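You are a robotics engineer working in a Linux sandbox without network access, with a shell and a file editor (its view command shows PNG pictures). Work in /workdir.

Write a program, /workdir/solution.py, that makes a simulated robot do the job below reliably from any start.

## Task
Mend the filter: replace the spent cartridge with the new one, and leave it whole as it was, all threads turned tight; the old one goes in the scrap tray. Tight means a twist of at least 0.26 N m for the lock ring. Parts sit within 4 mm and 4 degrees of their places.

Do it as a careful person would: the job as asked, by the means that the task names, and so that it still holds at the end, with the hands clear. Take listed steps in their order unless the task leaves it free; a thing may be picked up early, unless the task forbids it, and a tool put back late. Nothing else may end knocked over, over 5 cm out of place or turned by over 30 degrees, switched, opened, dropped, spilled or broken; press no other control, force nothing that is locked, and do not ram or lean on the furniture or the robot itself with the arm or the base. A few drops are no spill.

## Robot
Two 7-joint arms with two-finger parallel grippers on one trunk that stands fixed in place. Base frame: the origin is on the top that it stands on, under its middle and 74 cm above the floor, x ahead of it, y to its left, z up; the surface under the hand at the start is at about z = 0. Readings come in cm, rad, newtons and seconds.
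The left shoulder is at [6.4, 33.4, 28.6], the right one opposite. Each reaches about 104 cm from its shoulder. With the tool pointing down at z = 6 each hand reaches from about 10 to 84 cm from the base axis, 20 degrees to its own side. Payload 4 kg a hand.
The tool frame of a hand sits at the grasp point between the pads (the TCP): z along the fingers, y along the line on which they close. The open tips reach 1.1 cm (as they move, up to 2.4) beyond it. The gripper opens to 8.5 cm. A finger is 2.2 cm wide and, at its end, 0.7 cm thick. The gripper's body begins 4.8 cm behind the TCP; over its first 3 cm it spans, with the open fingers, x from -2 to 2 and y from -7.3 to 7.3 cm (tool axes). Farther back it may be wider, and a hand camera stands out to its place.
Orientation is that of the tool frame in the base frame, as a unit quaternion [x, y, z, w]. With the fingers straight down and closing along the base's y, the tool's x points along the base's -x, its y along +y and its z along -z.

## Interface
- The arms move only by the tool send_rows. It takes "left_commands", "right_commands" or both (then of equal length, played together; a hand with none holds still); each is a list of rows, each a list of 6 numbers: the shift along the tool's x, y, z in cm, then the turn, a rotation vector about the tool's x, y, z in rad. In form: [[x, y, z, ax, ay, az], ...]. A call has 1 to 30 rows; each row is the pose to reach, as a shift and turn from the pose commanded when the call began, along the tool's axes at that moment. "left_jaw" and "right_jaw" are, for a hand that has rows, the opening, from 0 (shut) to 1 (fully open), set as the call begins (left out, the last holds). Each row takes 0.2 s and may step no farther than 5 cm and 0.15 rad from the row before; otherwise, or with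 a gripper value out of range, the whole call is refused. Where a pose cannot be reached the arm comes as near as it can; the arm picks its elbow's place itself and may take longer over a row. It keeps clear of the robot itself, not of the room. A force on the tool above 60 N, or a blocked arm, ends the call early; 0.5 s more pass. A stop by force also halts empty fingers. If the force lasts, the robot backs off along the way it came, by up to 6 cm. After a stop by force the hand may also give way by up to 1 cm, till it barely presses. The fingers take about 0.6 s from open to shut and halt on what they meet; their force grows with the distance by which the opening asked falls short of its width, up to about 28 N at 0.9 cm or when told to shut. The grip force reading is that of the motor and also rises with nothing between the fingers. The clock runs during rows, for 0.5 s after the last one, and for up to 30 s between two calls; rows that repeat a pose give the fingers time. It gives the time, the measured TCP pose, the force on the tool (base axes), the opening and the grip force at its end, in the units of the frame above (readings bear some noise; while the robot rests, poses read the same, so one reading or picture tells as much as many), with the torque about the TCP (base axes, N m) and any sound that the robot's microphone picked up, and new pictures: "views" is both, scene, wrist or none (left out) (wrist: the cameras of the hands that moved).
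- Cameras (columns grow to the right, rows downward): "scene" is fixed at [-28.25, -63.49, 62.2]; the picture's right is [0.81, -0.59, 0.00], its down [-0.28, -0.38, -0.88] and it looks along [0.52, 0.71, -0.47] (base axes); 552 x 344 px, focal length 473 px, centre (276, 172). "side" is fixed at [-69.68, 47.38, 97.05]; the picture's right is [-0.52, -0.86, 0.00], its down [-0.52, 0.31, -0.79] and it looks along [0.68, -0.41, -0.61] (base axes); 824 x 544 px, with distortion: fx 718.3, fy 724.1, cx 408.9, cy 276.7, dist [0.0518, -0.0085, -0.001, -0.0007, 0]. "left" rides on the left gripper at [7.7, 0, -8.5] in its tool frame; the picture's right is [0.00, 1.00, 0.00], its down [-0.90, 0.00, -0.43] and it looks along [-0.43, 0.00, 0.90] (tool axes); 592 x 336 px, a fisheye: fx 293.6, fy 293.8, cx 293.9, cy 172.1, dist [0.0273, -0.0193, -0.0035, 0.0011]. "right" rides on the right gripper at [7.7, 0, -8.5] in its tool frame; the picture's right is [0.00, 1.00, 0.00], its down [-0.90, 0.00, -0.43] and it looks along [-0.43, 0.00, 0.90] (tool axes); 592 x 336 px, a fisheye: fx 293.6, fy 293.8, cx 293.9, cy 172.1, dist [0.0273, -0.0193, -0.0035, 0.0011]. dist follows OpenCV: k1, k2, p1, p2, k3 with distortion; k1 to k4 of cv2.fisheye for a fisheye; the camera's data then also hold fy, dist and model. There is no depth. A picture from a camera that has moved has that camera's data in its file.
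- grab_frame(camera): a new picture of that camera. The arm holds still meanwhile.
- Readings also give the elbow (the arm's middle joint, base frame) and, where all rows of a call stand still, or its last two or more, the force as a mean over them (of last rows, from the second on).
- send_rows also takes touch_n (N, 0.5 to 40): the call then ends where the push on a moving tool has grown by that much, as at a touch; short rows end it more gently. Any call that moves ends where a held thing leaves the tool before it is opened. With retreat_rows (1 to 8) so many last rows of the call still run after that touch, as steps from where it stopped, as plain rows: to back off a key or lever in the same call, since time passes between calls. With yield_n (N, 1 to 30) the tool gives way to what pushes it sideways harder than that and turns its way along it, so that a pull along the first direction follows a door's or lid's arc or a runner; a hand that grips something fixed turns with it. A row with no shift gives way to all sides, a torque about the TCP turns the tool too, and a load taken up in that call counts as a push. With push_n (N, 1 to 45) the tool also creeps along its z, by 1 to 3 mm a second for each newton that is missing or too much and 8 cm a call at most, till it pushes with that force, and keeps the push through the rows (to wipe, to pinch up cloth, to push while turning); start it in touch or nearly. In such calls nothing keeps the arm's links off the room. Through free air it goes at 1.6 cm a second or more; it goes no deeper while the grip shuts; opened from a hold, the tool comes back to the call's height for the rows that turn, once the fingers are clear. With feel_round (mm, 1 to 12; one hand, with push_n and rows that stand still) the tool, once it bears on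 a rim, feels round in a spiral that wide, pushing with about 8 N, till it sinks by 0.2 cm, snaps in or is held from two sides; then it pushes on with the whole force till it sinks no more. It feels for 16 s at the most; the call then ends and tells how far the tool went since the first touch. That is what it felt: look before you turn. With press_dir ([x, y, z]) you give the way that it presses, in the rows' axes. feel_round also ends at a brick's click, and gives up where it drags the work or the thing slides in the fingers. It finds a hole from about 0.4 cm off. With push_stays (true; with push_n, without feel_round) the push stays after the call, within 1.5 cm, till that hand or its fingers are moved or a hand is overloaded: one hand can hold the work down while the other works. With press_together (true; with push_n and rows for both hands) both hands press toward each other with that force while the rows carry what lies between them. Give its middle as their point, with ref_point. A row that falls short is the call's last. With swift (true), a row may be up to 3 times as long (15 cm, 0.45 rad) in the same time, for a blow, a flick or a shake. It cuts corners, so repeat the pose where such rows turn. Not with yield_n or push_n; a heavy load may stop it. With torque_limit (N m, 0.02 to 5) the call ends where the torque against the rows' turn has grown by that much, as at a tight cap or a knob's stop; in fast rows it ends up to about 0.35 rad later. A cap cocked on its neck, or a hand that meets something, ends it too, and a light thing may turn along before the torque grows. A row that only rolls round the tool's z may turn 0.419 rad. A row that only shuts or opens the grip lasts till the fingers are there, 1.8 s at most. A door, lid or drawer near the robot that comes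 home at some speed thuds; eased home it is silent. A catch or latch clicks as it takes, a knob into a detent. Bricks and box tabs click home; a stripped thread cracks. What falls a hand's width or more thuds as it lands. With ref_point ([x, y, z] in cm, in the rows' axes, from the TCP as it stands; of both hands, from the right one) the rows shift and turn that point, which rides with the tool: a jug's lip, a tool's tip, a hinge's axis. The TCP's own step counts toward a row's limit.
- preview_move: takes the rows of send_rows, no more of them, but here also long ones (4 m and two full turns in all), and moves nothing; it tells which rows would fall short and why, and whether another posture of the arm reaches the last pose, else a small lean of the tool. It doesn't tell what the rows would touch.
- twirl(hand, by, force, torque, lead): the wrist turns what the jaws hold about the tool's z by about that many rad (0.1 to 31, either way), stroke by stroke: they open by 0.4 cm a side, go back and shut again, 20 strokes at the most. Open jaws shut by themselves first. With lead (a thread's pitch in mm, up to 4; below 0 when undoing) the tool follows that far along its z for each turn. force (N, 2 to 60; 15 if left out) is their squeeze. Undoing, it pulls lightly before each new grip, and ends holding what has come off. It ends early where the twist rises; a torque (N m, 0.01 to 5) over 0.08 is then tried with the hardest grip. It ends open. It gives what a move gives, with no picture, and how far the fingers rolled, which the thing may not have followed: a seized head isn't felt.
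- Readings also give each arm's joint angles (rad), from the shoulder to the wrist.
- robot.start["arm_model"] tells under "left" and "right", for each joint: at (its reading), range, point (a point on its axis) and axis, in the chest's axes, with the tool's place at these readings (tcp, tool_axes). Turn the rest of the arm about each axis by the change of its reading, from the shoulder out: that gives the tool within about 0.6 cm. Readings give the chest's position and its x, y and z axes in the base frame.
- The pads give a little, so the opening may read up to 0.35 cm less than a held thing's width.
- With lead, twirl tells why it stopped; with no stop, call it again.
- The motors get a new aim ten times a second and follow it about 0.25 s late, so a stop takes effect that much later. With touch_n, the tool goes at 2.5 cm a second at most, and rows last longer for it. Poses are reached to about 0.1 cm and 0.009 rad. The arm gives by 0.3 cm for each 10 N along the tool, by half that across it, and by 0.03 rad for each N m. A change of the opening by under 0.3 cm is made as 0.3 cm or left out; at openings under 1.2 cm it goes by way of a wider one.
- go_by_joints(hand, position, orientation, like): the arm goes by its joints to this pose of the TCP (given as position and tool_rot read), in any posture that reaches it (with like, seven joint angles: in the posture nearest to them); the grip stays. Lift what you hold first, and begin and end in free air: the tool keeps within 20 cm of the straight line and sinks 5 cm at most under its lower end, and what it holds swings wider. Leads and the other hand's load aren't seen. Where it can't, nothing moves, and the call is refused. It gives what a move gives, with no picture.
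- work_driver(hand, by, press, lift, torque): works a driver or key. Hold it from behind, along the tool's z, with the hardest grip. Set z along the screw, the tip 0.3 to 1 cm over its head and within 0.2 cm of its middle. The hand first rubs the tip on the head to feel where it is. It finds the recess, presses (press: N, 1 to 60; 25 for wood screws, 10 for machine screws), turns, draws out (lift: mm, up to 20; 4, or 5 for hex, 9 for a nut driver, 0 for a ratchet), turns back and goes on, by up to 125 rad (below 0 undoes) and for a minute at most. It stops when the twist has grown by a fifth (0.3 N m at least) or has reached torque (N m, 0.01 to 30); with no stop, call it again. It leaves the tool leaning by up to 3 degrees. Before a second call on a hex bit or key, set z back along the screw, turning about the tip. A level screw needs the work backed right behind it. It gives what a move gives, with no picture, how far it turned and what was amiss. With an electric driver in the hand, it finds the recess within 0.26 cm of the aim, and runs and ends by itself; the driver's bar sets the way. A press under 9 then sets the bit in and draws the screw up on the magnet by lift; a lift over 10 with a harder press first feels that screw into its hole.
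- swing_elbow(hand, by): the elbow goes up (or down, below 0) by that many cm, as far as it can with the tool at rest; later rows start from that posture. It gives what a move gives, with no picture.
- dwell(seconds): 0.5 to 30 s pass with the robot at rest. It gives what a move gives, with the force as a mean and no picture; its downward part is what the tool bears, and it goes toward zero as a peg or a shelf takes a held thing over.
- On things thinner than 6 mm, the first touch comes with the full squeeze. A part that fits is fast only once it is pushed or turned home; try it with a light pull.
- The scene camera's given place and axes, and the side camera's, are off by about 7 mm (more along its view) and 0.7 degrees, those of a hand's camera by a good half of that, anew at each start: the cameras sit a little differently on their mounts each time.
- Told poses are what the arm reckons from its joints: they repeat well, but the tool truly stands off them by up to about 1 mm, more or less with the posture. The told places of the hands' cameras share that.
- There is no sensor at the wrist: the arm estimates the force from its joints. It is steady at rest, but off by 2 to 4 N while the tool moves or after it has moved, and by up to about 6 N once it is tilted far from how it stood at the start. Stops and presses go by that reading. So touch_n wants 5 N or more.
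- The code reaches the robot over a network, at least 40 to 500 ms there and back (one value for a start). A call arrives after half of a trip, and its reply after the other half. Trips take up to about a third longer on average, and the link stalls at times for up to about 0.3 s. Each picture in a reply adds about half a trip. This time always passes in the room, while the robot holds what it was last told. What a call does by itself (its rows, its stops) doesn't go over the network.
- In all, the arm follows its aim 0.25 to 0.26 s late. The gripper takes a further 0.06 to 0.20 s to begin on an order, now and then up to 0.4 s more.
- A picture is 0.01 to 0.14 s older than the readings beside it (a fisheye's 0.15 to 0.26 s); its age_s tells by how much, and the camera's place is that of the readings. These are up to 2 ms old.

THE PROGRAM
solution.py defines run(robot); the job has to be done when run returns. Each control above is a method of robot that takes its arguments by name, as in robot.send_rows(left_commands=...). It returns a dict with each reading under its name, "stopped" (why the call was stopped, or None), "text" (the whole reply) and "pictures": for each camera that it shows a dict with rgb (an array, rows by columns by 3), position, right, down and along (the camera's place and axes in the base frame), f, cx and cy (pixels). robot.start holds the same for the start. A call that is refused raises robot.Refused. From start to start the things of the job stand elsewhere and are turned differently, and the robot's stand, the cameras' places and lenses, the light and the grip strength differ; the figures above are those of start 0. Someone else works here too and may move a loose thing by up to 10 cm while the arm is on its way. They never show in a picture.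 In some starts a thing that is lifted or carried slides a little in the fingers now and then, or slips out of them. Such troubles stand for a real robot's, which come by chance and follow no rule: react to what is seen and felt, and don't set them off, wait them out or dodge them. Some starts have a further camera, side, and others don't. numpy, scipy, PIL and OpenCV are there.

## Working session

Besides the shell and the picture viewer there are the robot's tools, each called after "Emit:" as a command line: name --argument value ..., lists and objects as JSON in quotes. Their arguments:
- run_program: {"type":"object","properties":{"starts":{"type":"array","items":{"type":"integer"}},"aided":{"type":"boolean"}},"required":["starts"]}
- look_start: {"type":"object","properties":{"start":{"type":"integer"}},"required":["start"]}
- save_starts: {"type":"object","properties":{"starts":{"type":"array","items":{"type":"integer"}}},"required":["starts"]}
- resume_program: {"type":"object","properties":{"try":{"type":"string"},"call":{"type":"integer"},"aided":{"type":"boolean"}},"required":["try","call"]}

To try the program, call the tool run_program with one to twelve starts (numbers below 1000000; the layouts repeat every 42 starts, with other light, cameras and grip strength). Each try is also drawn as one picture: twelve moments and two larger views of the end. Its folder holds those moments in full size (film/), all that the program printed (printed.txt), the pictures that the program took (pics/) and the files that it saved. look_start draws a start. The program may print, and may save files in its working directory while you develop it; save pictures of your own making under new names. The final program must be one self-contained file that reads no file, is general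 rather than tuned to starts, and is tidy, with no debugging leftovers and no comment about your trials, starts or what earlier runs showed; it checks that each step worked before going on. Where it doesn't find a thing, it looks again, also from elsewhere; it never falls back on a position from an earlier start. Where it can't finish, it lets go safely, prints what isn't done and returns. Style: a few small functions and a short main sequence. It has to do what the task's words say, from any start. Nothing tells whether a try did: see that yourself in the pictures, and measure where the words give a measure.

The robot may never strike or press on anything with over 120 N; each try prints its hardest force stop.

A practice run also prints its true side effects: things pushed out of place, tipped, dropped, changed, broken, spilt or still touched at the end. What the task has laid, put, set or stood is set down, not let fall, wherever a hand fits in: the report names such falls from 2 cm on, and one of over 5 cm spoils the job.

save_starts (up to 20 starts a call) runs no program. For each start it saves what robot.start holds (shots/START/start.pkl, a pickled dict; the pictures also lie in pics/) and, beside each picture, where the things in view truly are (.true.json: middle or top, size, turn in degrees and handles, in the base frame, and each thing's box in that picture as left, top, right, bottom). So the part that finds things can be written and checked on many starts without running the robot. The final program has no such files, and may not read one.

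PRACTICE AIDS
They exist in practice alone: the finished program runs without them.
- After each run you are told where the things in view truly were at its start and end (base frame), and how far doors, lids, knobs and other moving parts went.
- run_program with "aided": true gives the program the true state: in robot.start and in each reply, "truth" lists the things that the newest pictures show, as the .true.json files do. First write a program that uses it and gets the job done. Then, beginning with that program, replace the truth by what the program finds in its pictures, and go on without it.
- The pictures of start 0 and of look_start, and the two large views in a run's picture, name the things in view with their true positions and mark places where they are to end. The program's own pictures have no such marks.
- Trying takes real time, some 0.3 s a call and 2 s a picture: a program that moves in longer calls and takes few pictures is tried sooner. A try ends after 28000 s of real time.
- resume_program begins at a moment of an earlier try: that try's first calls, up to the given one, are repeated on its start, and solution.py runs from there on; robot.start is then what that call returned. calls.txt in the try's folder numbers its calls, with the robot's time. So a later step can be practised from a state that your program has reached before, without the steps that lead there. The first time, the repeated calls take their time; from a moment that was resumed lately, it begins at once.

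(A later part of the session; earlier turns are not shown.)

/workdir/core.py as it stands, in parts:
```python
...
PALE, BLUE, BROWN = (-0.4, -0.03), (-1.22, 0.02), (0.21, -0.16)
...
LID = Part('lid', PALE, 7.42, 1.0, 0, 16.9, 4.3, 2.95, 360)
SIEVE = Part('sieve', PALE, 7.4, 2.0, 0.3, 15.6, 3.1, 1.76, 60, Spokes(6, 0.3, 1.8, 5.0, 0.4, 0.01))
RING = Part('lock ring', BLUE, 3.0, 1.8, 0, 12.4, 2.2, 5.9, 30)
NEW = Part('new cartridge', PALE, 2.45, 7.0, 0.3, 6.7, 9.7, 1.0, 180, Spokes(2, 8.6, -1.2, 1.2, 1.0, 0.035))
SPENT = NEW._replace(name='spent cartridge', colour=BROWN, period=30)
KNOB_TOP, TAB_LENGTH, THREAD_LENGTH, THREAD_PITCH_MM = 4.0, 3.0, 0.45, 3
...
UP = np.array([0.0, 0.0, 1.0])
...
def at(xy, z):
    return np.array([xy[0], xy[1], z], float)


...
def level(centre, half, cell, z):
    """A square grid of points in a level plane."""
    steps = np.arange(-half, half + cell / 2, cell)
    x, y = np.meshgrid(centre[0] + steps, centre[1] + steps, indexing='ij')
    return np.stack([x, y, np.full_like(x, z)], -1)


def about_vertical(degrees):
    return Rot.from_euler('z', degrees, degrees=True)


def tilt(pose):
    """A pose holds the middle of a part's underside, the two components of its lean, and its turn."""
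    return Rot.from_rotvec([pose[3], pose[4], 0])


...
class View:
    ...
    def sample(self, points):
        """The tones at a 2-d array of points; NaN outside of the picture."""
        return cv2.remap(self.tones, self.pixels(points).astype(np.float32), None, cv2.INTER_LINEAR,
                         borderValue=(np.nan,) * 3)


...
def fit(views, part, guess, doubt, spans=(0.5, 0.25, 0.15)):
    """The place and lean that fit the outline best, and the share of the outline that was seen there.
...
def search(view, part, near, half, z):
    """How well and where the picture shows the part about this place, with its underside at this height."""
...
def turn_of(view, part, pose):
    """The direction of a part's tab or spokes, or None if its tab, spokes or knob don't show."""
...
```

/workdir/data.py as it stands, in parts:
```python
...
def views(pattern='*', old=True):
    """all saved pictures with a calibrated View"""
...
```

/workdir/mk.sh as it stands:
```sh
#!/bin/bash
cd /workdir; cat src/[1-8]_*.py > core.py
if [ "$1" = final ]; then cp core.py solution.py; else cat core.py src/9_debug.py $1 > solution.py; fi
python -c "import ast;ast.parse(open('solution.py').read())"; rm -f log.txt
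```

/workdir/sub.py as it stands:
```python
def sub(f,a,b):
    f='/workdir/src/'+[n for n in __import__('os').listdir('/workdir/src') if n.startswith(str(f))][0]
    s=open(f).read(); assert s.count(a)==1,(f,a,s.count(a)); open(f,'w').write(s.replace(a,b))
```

```bash
cd /workdir; cat sm.py data.py ev5.py; ls runs | tail -12; cat runs/030_start7/log.txt | cut -c1-190 | tail -70
```

```text
import sys,glob,re,os; from load import *
for run in sorted(r for a in sys.argv[1:] for r in glob.glob(f'runs/{a}*')):
    L=open(run+'/log.txt').read().split('\n') if os.path.exists(run+'/log.txt') else []
    print('==',run[5:],L[-2][:6] if len(L)>1 else '')
    w=[]
    for l in L:
        if ' WAY ' in l:
            m=re.search(r'WAY (\w+).* (left|right) yaw (\S+) (\S+) pitch (\S+) w (\S+) goal \[(.*?)\] room (\S+) previews (\d+)',l)
            g=[round(float(x)) for x in m[7].split()]
            w.append('%s:%s%.0f%s%s r%s%s'%(m[1][:3],m[2][0],float(m[3]),'' if m[5]=='0' else 'p'+m[5],'@%d,%d'%tuple(g[:2]) if g[2]==0 and 'aside' in l else '',m[8],'' if m[9]=='1' else ' n'+m[9]))
        elif 'BAD' in l or 'NOWAY' in l or ('stop' in l and 'as much as was asked' not in l and 'twirl' not in l) or (' hang ' in l and not re.search(r'used \[[-0. ]*\]',l) and 'used [0.   0.   0.14]' not in l): print('  ',re.sub(r' +',' ',l)[:150])
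        elif 'TWISTS' in l: print('  ',re.sub(r' +',' ',l)[:200])
    print('  ',' | '.join(w))
    last=None; out=[]
    for f in sorted(glob.glob(f'{run}/v*.pkl')):
        d=pickle.load(open(f,'rb')); T={t['name']:t for t in d['truth'] or []}
        if 'lock ring' in T and 'water filter' in T and abs(T['lock ring']['centre'][2]-13.3)<0.15:
            k=(round((T['lock ring']['yaw']-T['water filter']['yaw']+90)%180-90),round(T['water filter']['yaw']))
            if k!=last: out.append(k)
            last=k
    print('   ring/body',out)
from ev import *
def views(pattern='*', old=True):
    """all saved pictures with a calibrated View"""
    for run in (RUNS if old else [])+sorted(r for r in glob.glob('runs/0[2-9]*') if r>='runs/027' and os.path.exists(r+'/log.txt')):
        files=sorted(glob.glob(run+'/v*.pkl'))
        if run in RUNS: C={h:v[:2] for h,v in calib(run).items()}
        else:
            C={}
            for f in files[:14]:
                d=pickle.load(open(f,'rb')); C[d['hand']]=(d['mount'],d['wood'])
            for f in files[12:30]:
                d=pickle.load(open(f,'rb')); C[d['hand']]=(d['mount'],d['wood'])
        for f in sorted(glob.glob(f'{run}/v{pattern}.pkl')):
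            d=load(f)
            if d['T']: yield f,d,View(d['pic'],*C[d['hand']])
from data import *
def ridge(view,part,pose,turn):
    count,height,start,end,beside,_=part.spokes
    out=[]
    along,across=np.meshgrid(np.linspace(start,end,12),np.linspace(-beside,beside,19))
    patch=np.stack([along,across,np.full_like(along,height)],-1).reshape(-1,3)
    P=view.sample((pose[:3]+(tilt(pose)*about_vertical(turn)).apply(patch))[None])[0,:,0].reshape(19,12)
    H=P.reshape(19,3,4).mean(2)
    mid=H[7:12].mean(0)
    return np.minimum(mid-H[:6].min(0),mid-H[13:].min(0)).min(), np.abs(H[:,0]-H[:,2])[6:13].mean()
pos=[];neg=[]
for f,d,v in views():
    if d['w']<7 or d['p'][2]<22: continue
    T=d['T']; b=T.get('water filter')
    if not b: continue
    body=at(b['centre'],0)+heading(b['yaw']+90)*1.5
    t=T.get('new cartridge'); c=np.array(t['centre'])-UP*4.3 if t else np.array([99,99,99.])
    if int(f.split('/v')[1][:3])%2: continue
    for reg in [((12,-18),22,0),(body,6,6.7),(body,6,12.1)]:
        sc,g=search(v,NEW,*reg)
        if sc<0.25: continue
        p,sh=fit([v],NEW,g,(.5,.5,1,.1,.1),(.8,.5,.25,.15))
        if sh<0.45: continue
        core_t=turn_of(v,NEW._replace(spokes=NEW.spokes._replace(contrast=-1)),p)
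        r,a=ridge(v,NEW,p,core_t)
        good=np.linalg.norm(p[:3]-c)<1.6 and t['tilt']<10
        (pos if good else neg).append((sc,sh,r,a,turn_of(v,NEW,p) is not None,reg[2],np.linalg.norm(p[:3]-c),f[5:-4]))
pickle.dump((pos,neg),open('v/ev5.pkl','wb'))
for n,L in (('pos',pos),('neg',neg)):
    A=np.array([x[:7] for x in L],float); print(n,len(A)); 
    for i,k in enumerate(('score','share','ridge','asym','old')): print(' ',k,np.nanpercentile(A[:,i],[0,5,25,50,75,95,100]))
for x in sorted(neg,key=lambda x:-x[2])[:14]: print(np.array(x[:7],float),x[7])
024_start5
024_start7
024_start9
025_start9
026_start9
027_start9
028_start9
029_start9
030_start2
030_start28
030_start3
030_start7
 109.0   v021 sie [16.63  3.   15.6 ] tilt 0 turn 31 err [ 0.13  0.   -0.  ] tilt 0 yaw -90.0 
 120.1   hang sie fit [-0.    0.04 -0.01] [0.3 0.1] share 0.67 used [0. 0. 0.] true [-0.12  0.06 -0.06] 0
 125.7   stop send_rows right [34.09 23.08  3.12] w 1.75 stopped in row 10 (right hand): the force on the tool changed by as much as was asked; the 
 130.5   v023 sie [34.01 22.99  0.  ] tilt 0 turn 30 err [ 0.11 -0.01  0.  ] tilt 0 yaw -90.0 
 138.1   v024 loc [16.62  2.99 12.4 ] tilt 0 turn 0 err [ 0.12 -0.01  0.  ] tilt 0 yaw -90.0 
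 140.1 WAY lock ring aside right yaw -45 -45 pitch 0 w 5.9 goal [ 1. 16.  0.] room 2.5 previews 1
 141.6   v025 loc [16.64  3.02 12.4 ] tilt 0 turn 0 err [0.14 0.02 0.  ] tilt 0 yaw -90.0 
 143.6   v026 loc [16.62  3.02 12.4 ] tilt 0 turn 0 err [0.12 0.02 0.  ] tilt 0 yaw -90.0 
 145.3   v027 loc [16.64  3.01 12.4 ] tilt 0 turn 0 err [0.14 0.01 0.  ] tilt 0 yaw -90.0 
 206.3   stop twirl right [16.42  3.02 15.76] w 5.95 it has come off its thread and is still held -12.217
 217.1   hang loc fit [ 0.13  0.01 -0.13] [ 0.5 -0.4] share 0.94 used [ 0.  0. -0.] true [-0.04  0.04 -0.11] 1
 222.8   stop send_rows right [ 0.97 15.96  2.3 ] w 5.95 stopped in row 10 (right hand): the force on the tool changed by as much as was asked; the 
 227.6   v029 loc [ 1.06 15.97  0.  ] tilt 0 turn 0 err [ 0.16 -0.03  0.  ] tilt 0 yaw 89.0 
 234.0   v030 spe [16.43  3.08  6.7 ] tilt 0 turn 91 err [-0.07  0.08  0.  ] tilt 0 yaw -90.0 
 238.0 WAY spent cartridge in the scrap tray right yaw -89.0 -119.0 pitch 0 w 1.0 goal [16.53 19.56  0.4 ] room 1.6 previews 1
 244.9   v033 spe [16.64  2.99  6.7 ] tilt 0 turn 91 err [ 0.14 -0.01  0.  ] tilt 0 yaw -90.0 
 246.9   v034 spe [16.62  3.    6.7 ] tilt 0 turn 91 err [ 0.12 -0.    0.  ] tilt 0 yaw -90.0 
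 248.8   v035 spe [16.63  3.01  6.7 ] tilt 0 turn 91 err [0.13 0.01 0.  ] tilt 0 yaw -90.0 
 261.6   hang spe fit [-0.02 -0.16 -0.07] [-0.6  1.1] share 0.49 used [0. 0. 0.] true [-0.06 -0.07  0.  ] 1
 266.7   stop send_rows right [16.62 19.47 10.48] w 1.01 stopped in row 9 (right hand): the force on the tool changed by as much as was asked; the  
 271.5   v037 spe [16.67 19.35  0.4 ] tilt 0 turn 62 err [ 0.17 -0.05 -0.  ] tilt 0 yaw -119.0 
 516.8 NOWAY new cartridge in the filter 80
 758.8 WAY new cartridge aside left yaw -72.0 -87.0 pitch -0.2 w 1.0 goal [ -6. -16.   0.] room -5.4 previews 61
 762.2   v038 new [  4.32 -23.34   0.  ] tilt 0 turn 94 err [-0.08 -0.14  0.  ] tilt 0 yaw -86.0 
 764.6   v039 new [  4.27 -23.23   0.  ] tilt 0 turn 95 err [-0.13 -0.03  0.  ] tilt 0 yaw -86.0 
 766.5   v040 new [  4.26 -23.19   0.  ] tilt 0 turn 95 err [-0.14  0.01  0.  ] tilt 0 yaw -86.0 
 774.7   stop send_rows left [  3.73 -21.69  20.71] w 0.0 stopped in row 3 (left hand): the held thing left the tool; the commanded pose is now the  
 785.5   v041 new [10.64  1.82 12.1 ] tilt 0 turn 2 err [ 0.74 27.32 14.2 ] tilt 85 yaw -120.0 BAD
 791.4 WAY new cartridge in the filter left yaw 2.0 91.0 pitch 0 w 1.0 goal [16.63  3.01  6.7 ] room inf previews 1
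 791.4   v042 fil [16.41  2.96  0.  ] tilt 0 turn 0 err [-0.09 -0.04  0.  ] tilt 0 yaw -90.0 
 800.7   v044 new [15.84  3.32  7.11] tilt 5 turn 111 err [ 5.94 28.82  9.21] tilt 85 yaw -120.0 BAD
 812.0 WAY new cartridge in the filter right yaw -69.0 -89.0 pitch 0 w 1.0 goal [16.41  2.96  6.7 ] room inf previews 1
 812.0   v045 fil [16.66  3.02  0.  ] tilt 0 turn 0 err [0.16 0.02 0.  ] tilt 0 yaw -90.0 
 819.8   v047 new [ 10.28 -18.78   1.62] tilt 15 turn 146 err [0.38 6.72 3.72] tilt 85 yaw -120.0 BAD
 851.0 WAY new cartridge in the filter left yaw 236.0 181.0 pitch -0.2 w 3.0 goal [16.66  3.02  6.7 ] room -0.1 previews 13
 851.0   v048 fil [16.41  2.92  0.  ] tilt 0 turn 0 err [-0.09 -0.08  0.  ] tilt 0 yaw -90.0 
 872.2   v050 new [16.25  2.8   6.7 ] tilt 0 turn 147 err [ 6.35 28.3   8.8 ] tilt 85 yaw -120.0 BAD
 883.5 WAY lock ring in the filter right yaw -45 -45.0 pitch 0 w 5.9 goal [16.25  2.8  12.85] room 2.5 previews 1
 883.5   v051 fil [16.62  2.99  0.  ] tilt 0 turn 0 err [ 0.12 -0.01  0.  ] tilt 0 yaw -90.0 
 886.6   v052 loc [ 1.05 15.94  0.  ] tilt 0 turn 0 err [ 0.15 -0.06  0.  ] tilt 0 yaw 89.0 
 889.3   v053 loc [ 1.05 15.98  0.  ] tilt 0 turn 0 err [ 0.15 -0.02  0.  ] tilt 0 yaw 89.0 
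 891.1   v054 loc [ 1.06 15.97  0.  ] tilt 0 turn 0 err [ 0.16 -0.03  0.  ] tilt 0 yaw 89.0 
 902.8   hang loc fit [ 0.06 -0.01 -0.1 ] [-0.3 -0.2] share 0.89 used [ 0.  0. -0.] true [-0.08  0.07 -0.13] 0
 907.5   stop send_rows right [16.58  2.96 15.12] w 5.92 stopped in row 10 (right hand): the force on the tool changed by as much as was asked; the 
 912.3   v056 loc [16.62  3.   12.85] tilt 0 turn 0 err [0.12 0.   0.05] tilt 0 yaw 89.0 
 921.5   v057 loc [16.63  2.92 12.85] tilt 0 turn 0 err [ 0.13 -0.08  0.05] tilt 0 yaw 89.0 
 923.5   v058 loc [16.6   2.94 12.85] tilt 0 turn 0 err [ 0.1  -0.06  0.05] tilt 0 yaw 89.0 
 925.2   v059 loc [16.59  2.95 12.85] tilt 0 turn 0 err [ 0.09 -0.05  0.05] tilt 0 yaw 89.0 
 973.1   stop twirl right [16.51  2.99 14.73] w 7.38 the twist at the wrist rose to the torque asked for 8.779
 988.7   v060 loc [16.64  2.94 12.4 ] tilt 0 turn 0 err [ 0.14 -0.06  0.  ] tilt 0 yaw -77.0 
 990.7   v061 loc [16.59  2.95 12.4 ] tilt 0 turn 0 err [ 0.09 -0.05  0.  ] tilt 0 yaw -77.0 
 992.4   v062 loc [16.6  3.  12.4] tilt 0 turn 0 err [0.1 0.  0. ] tilt 0 yaw -77.0 
1006.8   stop send_rows left [21.84  9.28 19.43] w 0.0 stopped in row 7 (left hand): the force on the tool changed by as much as was asked; the c 
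1037.7 TWISTS [0.19 0.13 0.19 0.3  0.82 0.86]
1042.5 WAY sieve in the filter right yaw -15 -15.0 pitch 0 w 1.76 goal [16.6  3.  15.6] room 5.5 previews 1
1042.5   v063 fil [16.63  3.05  0.  ] tilt 0 turn 0 err [ 0.13 -0.03  0.  ] tilt 0 yaw -91.0 
1046.0   v064 sie [34.01 22.92  0.  ] tilt 0 turn 31 err [ 0.11 -0.08  0.  ] tilt 0 yaw -90.0 
1048.8   v065 sie [34.02 22.96  0.  ] tilt 0 turn 30 err [ 0.12 -0.04  0.  ] tilt 0 yaw -90.0 
1050.5   v066 sie [34.01 23.03  0.  ] tilt 0 turn 30 err [0.11 0.03 0.  ] tilt 0 yaw -90.0 
1062.7   hang sie fit [0.05 0.01 0.03] [-0.   0.4] share 0.61 used [0. 0. 0.] true [-0.09  0.02  0.03] 0
1067.3   stop send_rows right [16.64  3.11 18.63] w 1.75 stopped in row 10 (right hand): the force on the tool changed by as much as was asked; the 
1071.9   v068 sie [16.69  3.1  15.6 ] tilt 0 turn 30 err [ 0.09 -0.   -0.  ] tilt 0 yaw -90.0 
1083.9 WAY lid in the filter left yaw -15 -15.0 pitch 0 w 2.95 goal [16.69  3.1  16.9 ] room 3.8 previews 1
1083.9   v069 sie [16.46  3.04 15.6 ] tilt 0 turn 30 err [-0.14 -0.06 -0.  ] tilt 0 yaw -90.0 
1086.8   v070 lid [ 16.09 -15.16   0.  ] tilt 0 turn 0 err [-0.01 -0.06  0.  ] tilt 0 yaw -90.0 
1089.7   v071 lid [ 16.03 -15.15   0.  ] tilt 0 turn 0 err [-0.07 -0.05  0.  ] tilt 0 yaw -90.0 
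1091.5   v072 lid [ 16.01 -15.15   0.  ] tilt 0 turn 0 err [-0.09 -0.05  0.  ] tilt 0 yaw -90.0 
1103.2   hang lid fit [ 0.06 -0.09 -0.03] [-0.  -0.6] share 0.87 used [0. 0. 0.] true [ 0.09 -0.02 -0.08] 1
1107.5   stop send_rows left [16.5   2.97 21.24] w 2.97 stopped in row 10 (left hand): the force on the tool changed by as much as was asked; the  
1112.1   v074 lid [16.54  2.88 16.9 ] tilt 0 turn 0 err [-0.06 -0.12  0.  ] tilt 0 yaw -90.0 
```

```bash
cd /workdir; ls runs/030_start7 | head -30; cat runs/030_start7/printed.txt; grep -n "left the tool" runs/0*/log.txt | cut -c1-150
```

```text
calls.txt
film
film.png
log.txt
pics
printed.txt
solution.py
v001_right_calibrate_x.pkl
v002_right_calibrate_x.pkl
v003_right_calibrate_x.pkl
v004_right_calibrate_x.pkl
v005_right_calibrate_x.pkl
v006_right_calibrate_x.pkl
v007_left_calibrate_x.pkl
v008_left_calibrate_x.pkl
v009_left_calibrate_x.pkl
v010_left_calibrate_x.pkl
v011_left_calibrate_x.pkl
v012_left_calibrate_x.pkl
v013_left_see_lid.pkl
v014_left_see_lid.pkl
v015_left_see_lid.pkl
v016_left_setdown_lid.pkl
v017_left_see_lid.pkl
v018_left_viewsof_x.pkl
v019_right_see_sie.pkl
v020_right_see_sie.pkl
v021_right_see_sie.pkl
v022_right_setdown_sie.pkl
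v023_right_see_sie.pkl
Looking again: stopped in row 3 (left hand): the held thing left the tool; the commanded pose is now the measured one
Looking again: the new cartridge is not where it was
Looking again: the new cartridge is not where it was
Looking again: the new cartridge is not where it was
The filter is mended.
runs/030_start28/log.txt:74: 630.1   stop send_rows right [ 38.   -26.98  24.75] w 0.0 stopped in row 7 (right hand): the held thing left the tool; th
runs/030_start28/log.txt:89: 705.9   stop send_rows left [ 21.91 -14.07  30.07] w 0.0 stopped in row 9 (left hand): the held thing left the tool; the 
runs/030_start7/log.txt:41: 774.7   stop send_rows left [  3.73 -21.69  20.71] w 0.0 stopped in row 3 (left hand): the held thing left the tool; the c
```

```bash
cd /workdir; cat runs/030_start3/printed.txt; cat runs/030_start3/log.txt | cut -c1-170 | tail -32; cat ev.py show.py load.py
```

```text
Looking again: the new cartridge is not where it was
Looking again: the new cartridge is not where it was
Looking again: the new cartridge is not where it was
Looking again: the new cartridge is not where it was
Looking again: the new cartridge is not where it was
Looking again: the new cartridge is not where it was
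Looking again: the new cartridge is not where it was
Stopped: the new cartridge could not be put in the filter. Not done: put the new cartridge in; put the lock ring on; turn the lock ring tight; put the sieve back; put the lid back
 205.8   stop twirl right [21.5   2.97 15.57] w 5.96 it has come off its thread and is still held -10.472
 219.8   hang loc fit [-0.14  0.03 -0.09] [-0.5  0.4] share 0.94 used [ 0.  0. -0.] true [-0.03  0.01 -0.11] 0
 225.5   stop send_rows right [ 6.97 14.01  2.24] w 5.96 stopped in row 10 (right hand): the force on the tool changed by as much as was asked; the 
 230.1   v029 loc [ 6.87 14.01  0.  ] tilt 0 turn 0 err [-0.13  0.01  0.  ] tilt 0 yaw -90.0 
 240.2   v030 spe [21.38  2.9   6.7 ] tilt 0 turn 90 err [-0.12 -0.1   0.  ] tilt 0 yaw -90.0 
 243.9 WAY spent cartridge in the scrap tray right yaw -90.0 -90.0 pitch 0 w 1.0 goal [21.61 19.54  0.4 ] room 2.9 previews 1
 250.1   v033 spe [21.34  3.    6.7 ] tilt 0 turn 89 err [-0.16  0.    0.  ] tilt 0 yaw -90.0 
 252.0   v034 spe [21.34  3.04  6.7 ] tilt 0 turn 90 err [-0.16  0.04  0.  ] tilt 0 yaw -90.0 
 253.8   v035 spe [21.37  3.03  6.7 ] tilt 0 turn 90 err [-0.13  0.03  0.  ] tilt 0 yaw -90.0 
 266.3   hang spe fit [-0.11  0.01 -0.01] [-0.2  0.3] share 0.47 used [0. 0. 0.] true [ 0.01 -0.01  0.04] 0
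 271.5   stop send_rows right [21.35 19.64 10.08] w 1.0 stopped in row 10 (right hand): the force on the tool changed by as much as was asked; the 
 276.1   v037 spe [21.26 19.57  0.4 ] tilt 0 turn 91 err [-0.14 -0.03 -0.  ] tilt 0 yaw -90.0 
 289.3 WAY new cartridge in the filter left yaw 112.0 90.0 pitch 0 w 1.0 goal [21.37  3.03  6.7 ] room 2.6 previews 1
 289.3   v038 fil [21.61  3.04  0.  ] tilt 0 turn 0 err [0.11 0.04 0.  ] tilt 0 yaw -90.0 
 300.6   v040 new [ 17.42 -18.82   0.  ] tilt 0 turn 111 err [ 0.22 -0.02  0.  ] tilt 0 yaw -69.0 
 304.4 WAY new cartridge in the filter left yaw 111.0 90.0 pitch 0 w 1.0 goal [21.61  3.04  6.7 ] room 2.8 previews 1
 304.4   v041 fil [21.63  3.    0.  ] tilt 0 turn 0 err [0.13 0.   0.  ] tilt 0 yaw -90.0 
 315.9   v043 new [ 17.43 -18.85   0.  ] tilt 0 turn 112 err [ 0.23 -0.05  0.  ] tilt 0 yaw -69.0 
 319.6 WAY new cartridge in the filter left yaw 112.0 90.0 pitch 0 w 1.0 goal [21.63  3.    6.7 ] room 2.8 previews 1
 319.6   v044 fil [21.63  3.01  0.  ] tilt 0 turn 0 err [0.13 0.01 0.  ] tilt 0 yaw -90.0 
 342.2   v047 new [ 17.18 -18.98   0.  ] tilt 0 turn 111 err [-0.02 -0.18  0.  ] tilt 0 yaw -69.0 
 351.3 WAY new cartridge in the filter left yaw 111.0 90.0 pitch 0 w 1.0 goal [21.63  3.01  6.7 ] room 2.5 previews 1
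 351.3   v048 fil [21.61  3.03  0.  ] tilt 0 turn 0 err [0.11 0.03 0.  ] tilt 0 yaw -90.0 
 362.3   v050 new [ 17.35 -18.78   0.  ] tilt 0 turn 112 err [0.15 0.02 0.  ] tilt 0 yaw -69.0 
 366.0 WAY new cartridge in the filter left yaw 112.0 90.0 pitch 0 w 1.0 goal [21.61  3.03  6.7 ] room 2.8 previews 1
 366.0   v051 fil [21.6   3.03  0.  ] tilt 0 turn 0 err [0.1  0.03 0.  ] tilt 0 yaw -90.0 
 377.2   v053 new [ 17.22 -19.12   0.82] tilt 2 turn 112 err [ 0.02 -0.32  0.82] tilt 0 yaw -69.0 BAD
 380.9 WAY new cartridge in the filter left yaw 112.0 90.0 pitch 0 w 1.0 goal [21.6   3.03  6.7 ] room 2.5 previews 1
 380.9   v054 fil [21.6   3.01  0.  ] tilt 0 turn 0 err [0.1  0.01 0.  ] tilt 0 yaw -90.0 
 392.2   v056 new [ 17.26 -18.87   0.82] tilt 0 turn 111 err [ 0.06 -0.07  0.82] tilt 0 yaw -69.0 BAD
 395.9 WAY new cartridge in the filter left yaw 111.0 90.0 pitch 0 w 1.0 goal [21.6   3.01  6.7 ] room 2.6 previews 1
 395.9   v057 fil [21.6   3.03  0.  ] tilt 0 turn 0 err [0.1  0.03 0.  ] tilt 0 yaw -90.0 
from load import *; from core import *
import sys,time,collections,os
np.set_printoptions(precision=2,suppress=True,linewidth=200)
PARTS={'fil':(LID,'filter lid',2.0),'gri':(SIEVE,'grit sieve',1.0),'loc':(RING,'lock ring',0.9),'new':(NEW,'new cartridge',4.3),'spe':(SPENT,'spent cartridge',4.3)}
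def tag(f): return os.path.basename(f)[:-4].split('_',2)[2]
def calib(run):
    cf=run+'/calib.pkl'
    if os.path.exists(cf): return pickle.load(open(cf,'rb'))
    out={}
    for h in ('right','left'):
        d=load(glob.glob(f'{run}/v*_{h}_survey.pkl')[0]); v=View(d['pic'],np.zeros(6)); wood=v.wood
        t=time.time()
        g,sc=search(v,LID,(19,0),20,LID.seat)
        vs=[View(load(f)['pic'],np.zeros(6),wood) for f in sorted(glob.glob(f'{run}/v*_{h}_cal.pkl'))]
        p,sh=fit(vs,LID,np.r_[g,np.zeros(6)],[2,2,0,0,0,.4,.4,.8,.01,.01,.01],(1.5,1.0,0.5,0.25,0.15))
        c=np.array(d['T']['filter lid']['centre'])
        print(run,h,'search %.2f'%sc,(g[:2]-c[:2]),'fit',p[:2]-c[:2],p[5:8],p[8:]*57.3,'share %.2f t %.1f'%(sh,time.time()-t))
        out[h]=(p[5:],wood,p[:2]-c[:2])
    pickle.dump(out,open(cf,'wb')); return out
RUNS=sorted(glob.glob('runs/01[67]_*')+glob.glob('runs/020_*'))
if __name__=='__main__':
    for run in RUNS:
        if os.path.exists(run+'/calib.pkl'): os.remove(run+'/calib.pkl')
        calib(run)
import sys; from load import *
out=sys.argv[1]; cols=int(sys.argv[2]); sc=float(sys.argv[3]); ims=[]
for a in sys.argv[4:]:
    for f in sorted(glob.glob(a)):
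        im=load(f)['pic']['rgb']; im=cv2.resize(im,None,fx=sc,fy=sc,interpolation=cv2.INTER_AREA if sc<1 else cv2.INTER_CUBIC)
        cv2.putText(im,f.replace('runs/','').replace('start','s')[:-4],(3,12),0,0.4,(255,255,0),1); ims.append(im)
save(out,ims,cols)
import pickle, glob, cv2, numpy as np
def load(f):
    d = pickle.load(open(f, 'rb'))
    d['pic']['rgb'] = cv2.imdecode(d['png'], 1)
    d['T'] = {t['name']: t for t in d['truth'] or []}
    d['f'] = f
    return d
def save(path, ims, cols):
    h = max(i.shape[0] for i in ims); w = max(i.shape[1] for i in ims)
    M = np.zeros(((len(ims) + cols - 1) // cols * h, cols * w, 3), np.uint8)
    for k, i in enumerate(ims):
        i = np.nan_to_num(i).clip(0, 255).astype(np.uint8)
        if i.ndim == 2: i = np.dstack([i] * 3)
        M[k // cols * h:k // cols * h + i.shape[0], k % cols * w:k % cols * w + i.shape[1]] = i
    cv2.imwrite(path, M[..., ::-1])
```

```bash
cd /workdir; python show.py v/a.png 3 0.8 'runs/030_start3/v039*' 'runs/030_start3/v040*' 'runs/030_start3/v047*' 'runs/030_start3/v052*' 'runs/030_start3/v053*' 'runs/030_start7/v041*' 'runs/030_start7/v044*' 'runs/030_start7/v047*' 'runs/030_start7/v050*'
```

```text
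(no output)
```

View /workdir/v/a.png

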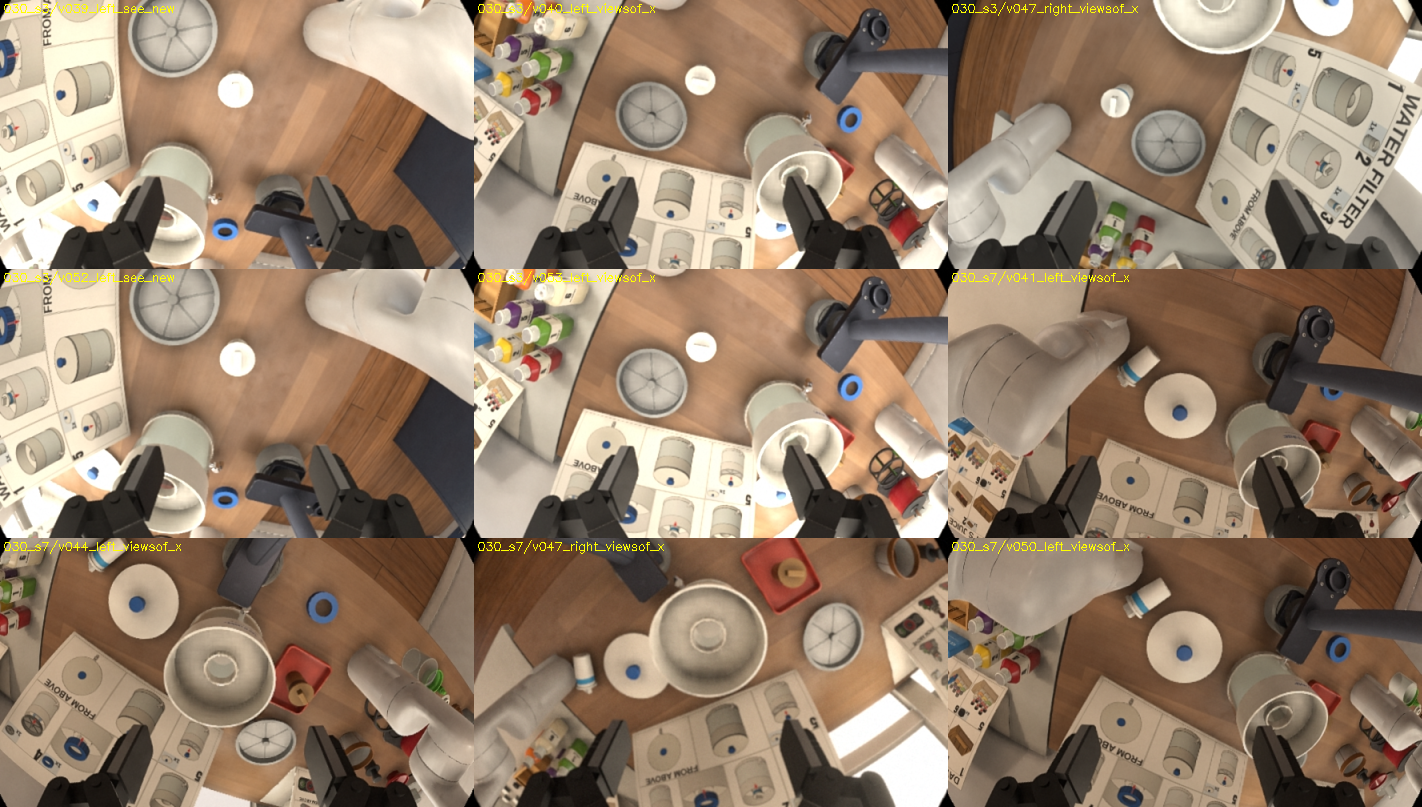

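```bash
cd /workdir; cat res.py; grep -n "" runs/030_start7/calls.txt | sed -n '128,160p' | cut -c1-150; nproc; free -g | head -2
```

```text
import sys; from load import *
run,upto=sys.argv[1],int(sys.argv[2])
M={}
for f in sorted(glob.glob(f'runs/{run}/v*.pkl')):
    d=pickle.load(open(f,'rb')); M[d['hand']]=(d['mount'].tolist(),d['wood'].tolist())
print('''
def resumed(robot):
    robot.start.setdefault('arm_model', {k: {'point': [[0, 0, 0], [6.3, 33.4 * s, 0]]} for k, s in (('left', 1), ('right', -1))})
    if 'chest position' not in robot.start: robot.start.update(robot.dwell(seconds=0.5))
    job = Job(robot); M = %r
    for h in job.hands: h.mount, h.wood = np.array(M[h.name][0]), np.array(M[h.name][1], np.float32)
    return job
def rel(h):
    h.look(); T = _D['T']
    return (T['lock ring']['yaw'] - T['water filter']['yaw'] + 90) %% 180 - 90, T['water filter']['yaw']
''' % M)
128:128 303.7 s go_by_joints
129:129 303.8 s preview_move
130:130 313.6 s go_by_joints
131:131 313.7 s preview_move
132:132 313.8 s preview_move
133:133 313.9 s preview_move
134:134 323.7 s go_by_joints
135:135 323.8 s preview_move
136:136 333.6 s go_by_joints
137:137 333.7 s preview_move
138:138 343.5 s go_by_joints
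139:139 343.6 s preview_move
140:140 343.7 s preview_move
141:141 353.5 s go_by_joints
142:142 353.6 s preview_move
143:143 353.7 s preview_move
144:144 353.8 s preview_move
145:145 353.9 s preview_move
146:146 354.0 s preview_move
147:147 363.9 s go_by_joints
148:148 364.0 s preview_move
149:149 364.1 s preview_move
150:150 364.1 s preview_move
151:151 374.0 s go_by_joints
152:152 374.1 s preview_move
153:153 374.2 s preview_move
154:154 384.0 s go_by_joints
155:155 384.1 s preview_move
156:156 384.2 s preview_move
157:157 394.0 s go_by_joints
158:158 394.1 s preview_move
159:159 394.2 s preview_move
160:160 394.3 s preview_move
2
               total        used        free      shared  buff/cache   available
Mem:               3           0           3           0           0           3
```

```bash
cd /workdir; cp -r src src_ctx4; cat > e1.py <<'EOF'
from sub import sub
sub(2,'''def turn_of(view, part, pose):
    """The direction of a part's tab or spokes, or None if its tab, spokes or knob don't show."""
    if part is LID:
        knob = view.sample(pose[:3] + tilt(pose).apply(UP) * KNOB_TOP + level((0, 0), 0.8, 0.4, 0))
        return 0.0 if np.median(knob[..., 1]) < (PALE[0] + BLUE[0]) / 2 else None
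    if not part.spokes:
        return 0.0
    count, height, start, end, beside, contrast = part.spokes
    along, across = np.meshgrid(np.linspace(start, end, 12), np.linspace(-beside, beside, 19))
    patch = np.stack([along, across, np.full_like(along, height)], -1).reshape(-1, 3)
    points = np.array([(tilt(pose) * about_vertical(angle)).apply(patch) for angle in range(360)])
    profile = view.sample(pose[:3] + points)[..., 0].reshape(360, 19, 12).mean(2)
    sharpness = np.sqrt(np.nan_to_num(np.diff(profile) ** 2) @ np.hanning(20)[1:-1]).reshape(count, -1).mean(0)
    sharpness = ndimage.gaussian_filter1d(sharpness, 6 / count, mode='wrap')
    return float(np.argmax(sharpness)) if sharpness.max() - np.median(sharpness) > contrast else None


def locate(view, part, regions, known_turn=None):
    """The part's pose in the first of these regions (place, radius, height) that shows it, or None."""
    for region in regions:
        score, guess = search(view, part, *region)
        if score > 0.25:
            flat, flat_share = fit([view], part, guess, (0.5, 0.5, 0, 0, 0))
            free, free_share = fit([view], part, guess, (0.5, 0.5, 1, 0.1, 0.1), (0.8, 0.5, 0.25, 0.15))
            pose = flat if flat_share > 0.75 * free_share else free
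            turn = turn_of(view, part, pose) if known_turn is None else known_turn
            if max(flat_share, free_share) > 0.45 and turn is not None:
                return np.r_[pose, turn]
    return None
''','''def turn_of(view, part, pose):
    """The direction of a part's tab or spokes, or None if its tab, spokes or knob don't show."""
    if part is LID:
        knob = view.sample(pose[:3] + tilt(pose).apply(UP) * KNOB_TOP + level((0, 0), 0.8, 0.4, 0))
        return 0.0 if np.median(knob[..., 1]) < (PALE[0] + BLUE[0]) / 2 else None
    if not part.spokes:
        return 0.0
    count, height, start, end, beside, contrast = part.spokes
    along, across = np.meshgrid(np.linspace(start, end, 12), np.linspace(-beside, beside, 19))
    patch = np.stack([along, across, np.full_like(along, height)], -1).reshape(-1, 3)
    points = np.array([(tilt(pose) * about_vertical(angle)).apply(patch) for angle in range(360)])
    profile = view.sample(pose[:3] + points)[..., 0].reshape(360, 19, 12).mean(2)
    sharpness = np.sqrt(np.nan_to_num(np.diff(profile) ** 2) @ np.hanning(20)[1:-1]).reshape(count, -1).mean(0)
    sharpness = ndimage.gaussian_filter1d(sharpness, 6 / count, mode='wrap')
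    return float(np.argmax(sharpness)) if sharpness.max() - np.median(sharpness) > contrast else None


def settle(view, part, pose, z):
    """Takes a pose as level at this height, if it is so within what one picture can tell."""
    top = pose[:3] + tilt(pose).apply(UP) * part.edge
    sight = top - view.eye
    if tilt(pose).magnitude() > 0.4 / part.radius or abs(pose[2] - z) > 0.1 * np.linalg.norm(sight) / part.radius:
        return pose
    return np.r_[at(top + sight * (z + part.edge - top[2]) / sight[2], z), 0, 0]


def locate(view, part, near, half, z):
    """The part's place and lean, if the picture shows it about here with its underside at this height."""
    score, guess = search(view, part, near, half, z)
    if score < 0.25:
        return None
    pose, share = fit([view], part, guess, (0.5, 0.5, 1, 0.1, 0.1), (0.8, 0.5, 0.25, 0.15))
    return settle(view, part, pose, z) if share > 0.45 else None


def recognise(view, part, regions):
    """The part's pose in the first of these regions that shows both its outline and its marks, or None."""
    for region in regions:
        pose = locate(view, part, *region)
        turn = None if pose is None else turn_of(view, part, pose)
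        if turn is not None:
            return np.r_[pose, turn]
    return None
''')
EOF
python e1.py; ./mk.sh
cat > ev6.py <<'EOF'
from data import *
PT={'lid':(LID,'filter lid',2.0),'sie':(SIEVE,'grit sieve',1.0),'loc':(RING,'lock ring',0.9),'new':(NEW,'new cartridge',4.3),'spe':(SPENT,'spent cartridge',4.3)}
R=collections.defaultdict(list)
for f,d,v in views('*_see_*',old=False):
    k=f[-7:-4]; part,name,half=PT[k]; t=d['T'].get(name)
    if not t or t['tilt']>5: continue
    c=np.array(t['centre'])-UP*half
    z=min([0,0.4,part.seat,part.seat+0.45],key=lambda z:abs(z-c[2]))
    p=locate(v,part,c,3,z)
    sc,g=search(v,part,c,3,z)
    free,sh=fit([v],part,g,(0.5,0.5,1,0.1,0.1),(0.8,0.5,0.25,0.15))
    flat,sh2=fit([v],part,g,(0.5,0.5,0,0,0))
    if p is None or p[2]!=z: print('  ',f[5:-4],'sc %.2f sh %.2f %.2f'%(sc,sh,sh2),free[:3]-c,np.degrees(free[3:]))
    else: R[k].append((np.linalg.norm(p[:2]-c[:2]),np.linalg.norm(flat[:2]-c[:2]),np.linalg.norm(p[:2]-flat[:2]),sc,sh,abs(free[2]-z)/(0.1*np.linalg.norm(at(free,z+part.edge)-v.eye)/part.radius),tilt(free).magnitude()/(0.4/part.radius)))
for k,L in R.items():
    A=np.array(L); print(k,len(A))
    for i,n in enumerate(('err','flat err','diff','score','share','dz/lim','tilt/lim')): print('   ',n,np.percentile(A[:,i],[0,50,90,100]))
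EOF
time python ev6.py
```

```text
   030_start2/v019_left_see_sie sc 0.78 sh 0.60 0.77 [-0.16 -0.07 -0.41] [-6.08  3.76]
   030_start2/v020_left_see_sie sc 0.71 sh 0.60 0.91 [-0.17  0.02 -0.25] [-1.49  4.52]
   030_start2/v021_left_see_sie sc 0.50 sh 0.60 0.78 [-0.09 -0.02 -0.35] [-3.25  2.12]
   030_start2/v066_left_see_sie sc 0.78 sh 0.62 0.80 [-0.23 -0.03 -0.13] [-2.64  4.61]
   030_start3/v019_left_see_sie sc 0.76 sh 0.60 0.74 [-0.09 -0.03 -0.3 ] [-0.85  6.29]
   030_start3/v020_left_see_sie sc 0.73 sh 0.64 0.76 [-0.08  0.01 -0.25] [-1.18  5.11]
   030_start7/v020_right_see_sie sc 0.73 sh 0.62 0.84 [-0.02  0.07 -0.16] [1.31 5.02]
   030_start7/v068_right_see_sie sc 0.74 sh 0.64 0.76 [-0.1   0.07 -0.16] [3.57 3.27]
lid 43
    err [0.   0.09 0.15 0.18]
    flat err [0.01 0.09 0.15 0.17]
    diff [0.   0.01 0.01 0.03]
    score [0.53 0.86 0.92 0.95]
    share [0.84 1.   1.   1.  ]
    dz/lim [0.   0.05 0.16 0.3 ]
    tilt/lim [0.02 0.05 0.1  0.28]
sie 52
    err [0.01 0.07 0.12 0.15]
    flat err [0.01 0.06 0.12 0.15]
    diff [0.   0.01 0.02 0.05]
    score [0.41 0.77 0.91 0.93]
    share [0.73 0.86 1.   1.  ]
    dz/lim [0.01 0.12 0.22 0.3 ]
    tilt/lim [0.   0.04 0.19 0.25]
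loc 60
    err [0.03 0.1  0.16 0.21]
    flat err [0.03 0.1  0.16 0.18]
    diff [0.   0.   0.01 0.04]
    score [0.43 0.79 0.85 0.87]
    share [0.78 0.99 1.   1.  ]
    dz/lim [0.   0.07 0.17 0.27]
    tilt/lim [0.   0.05 0.15 0.36]
spe 20
    err [0.04 0.12 0.16 0.2 ]
    flat err [0.05 0.12 0.16 0.18]
    diff [0.   0.02 0.02 0.03]
    score [0.43 0.76 0.79 0.82]
    share [0.93 0.99 1.   1.  ]
    dz/lim [0.   0.08 0.19 0.25]
    tilt/lim [0.06 0.19 0.29 0.38]
new 29
    err [0.02 0.11 0.19 0.22]
    flat err [0.03 0.08 0.17 0.26]
    diff [0.   0.02 0.04 0.08]
    score [0.52 0.82 0.91 0.94]
    share [0.86 0.99 1.   1.  ]
    dz/lim [0.01 0.15 0.47 0.51]
    tilt/lim [0.03 0.24 0.35 0.51]
real	1m9.720s
user	1m8.240s
sys	0m0.819s
```

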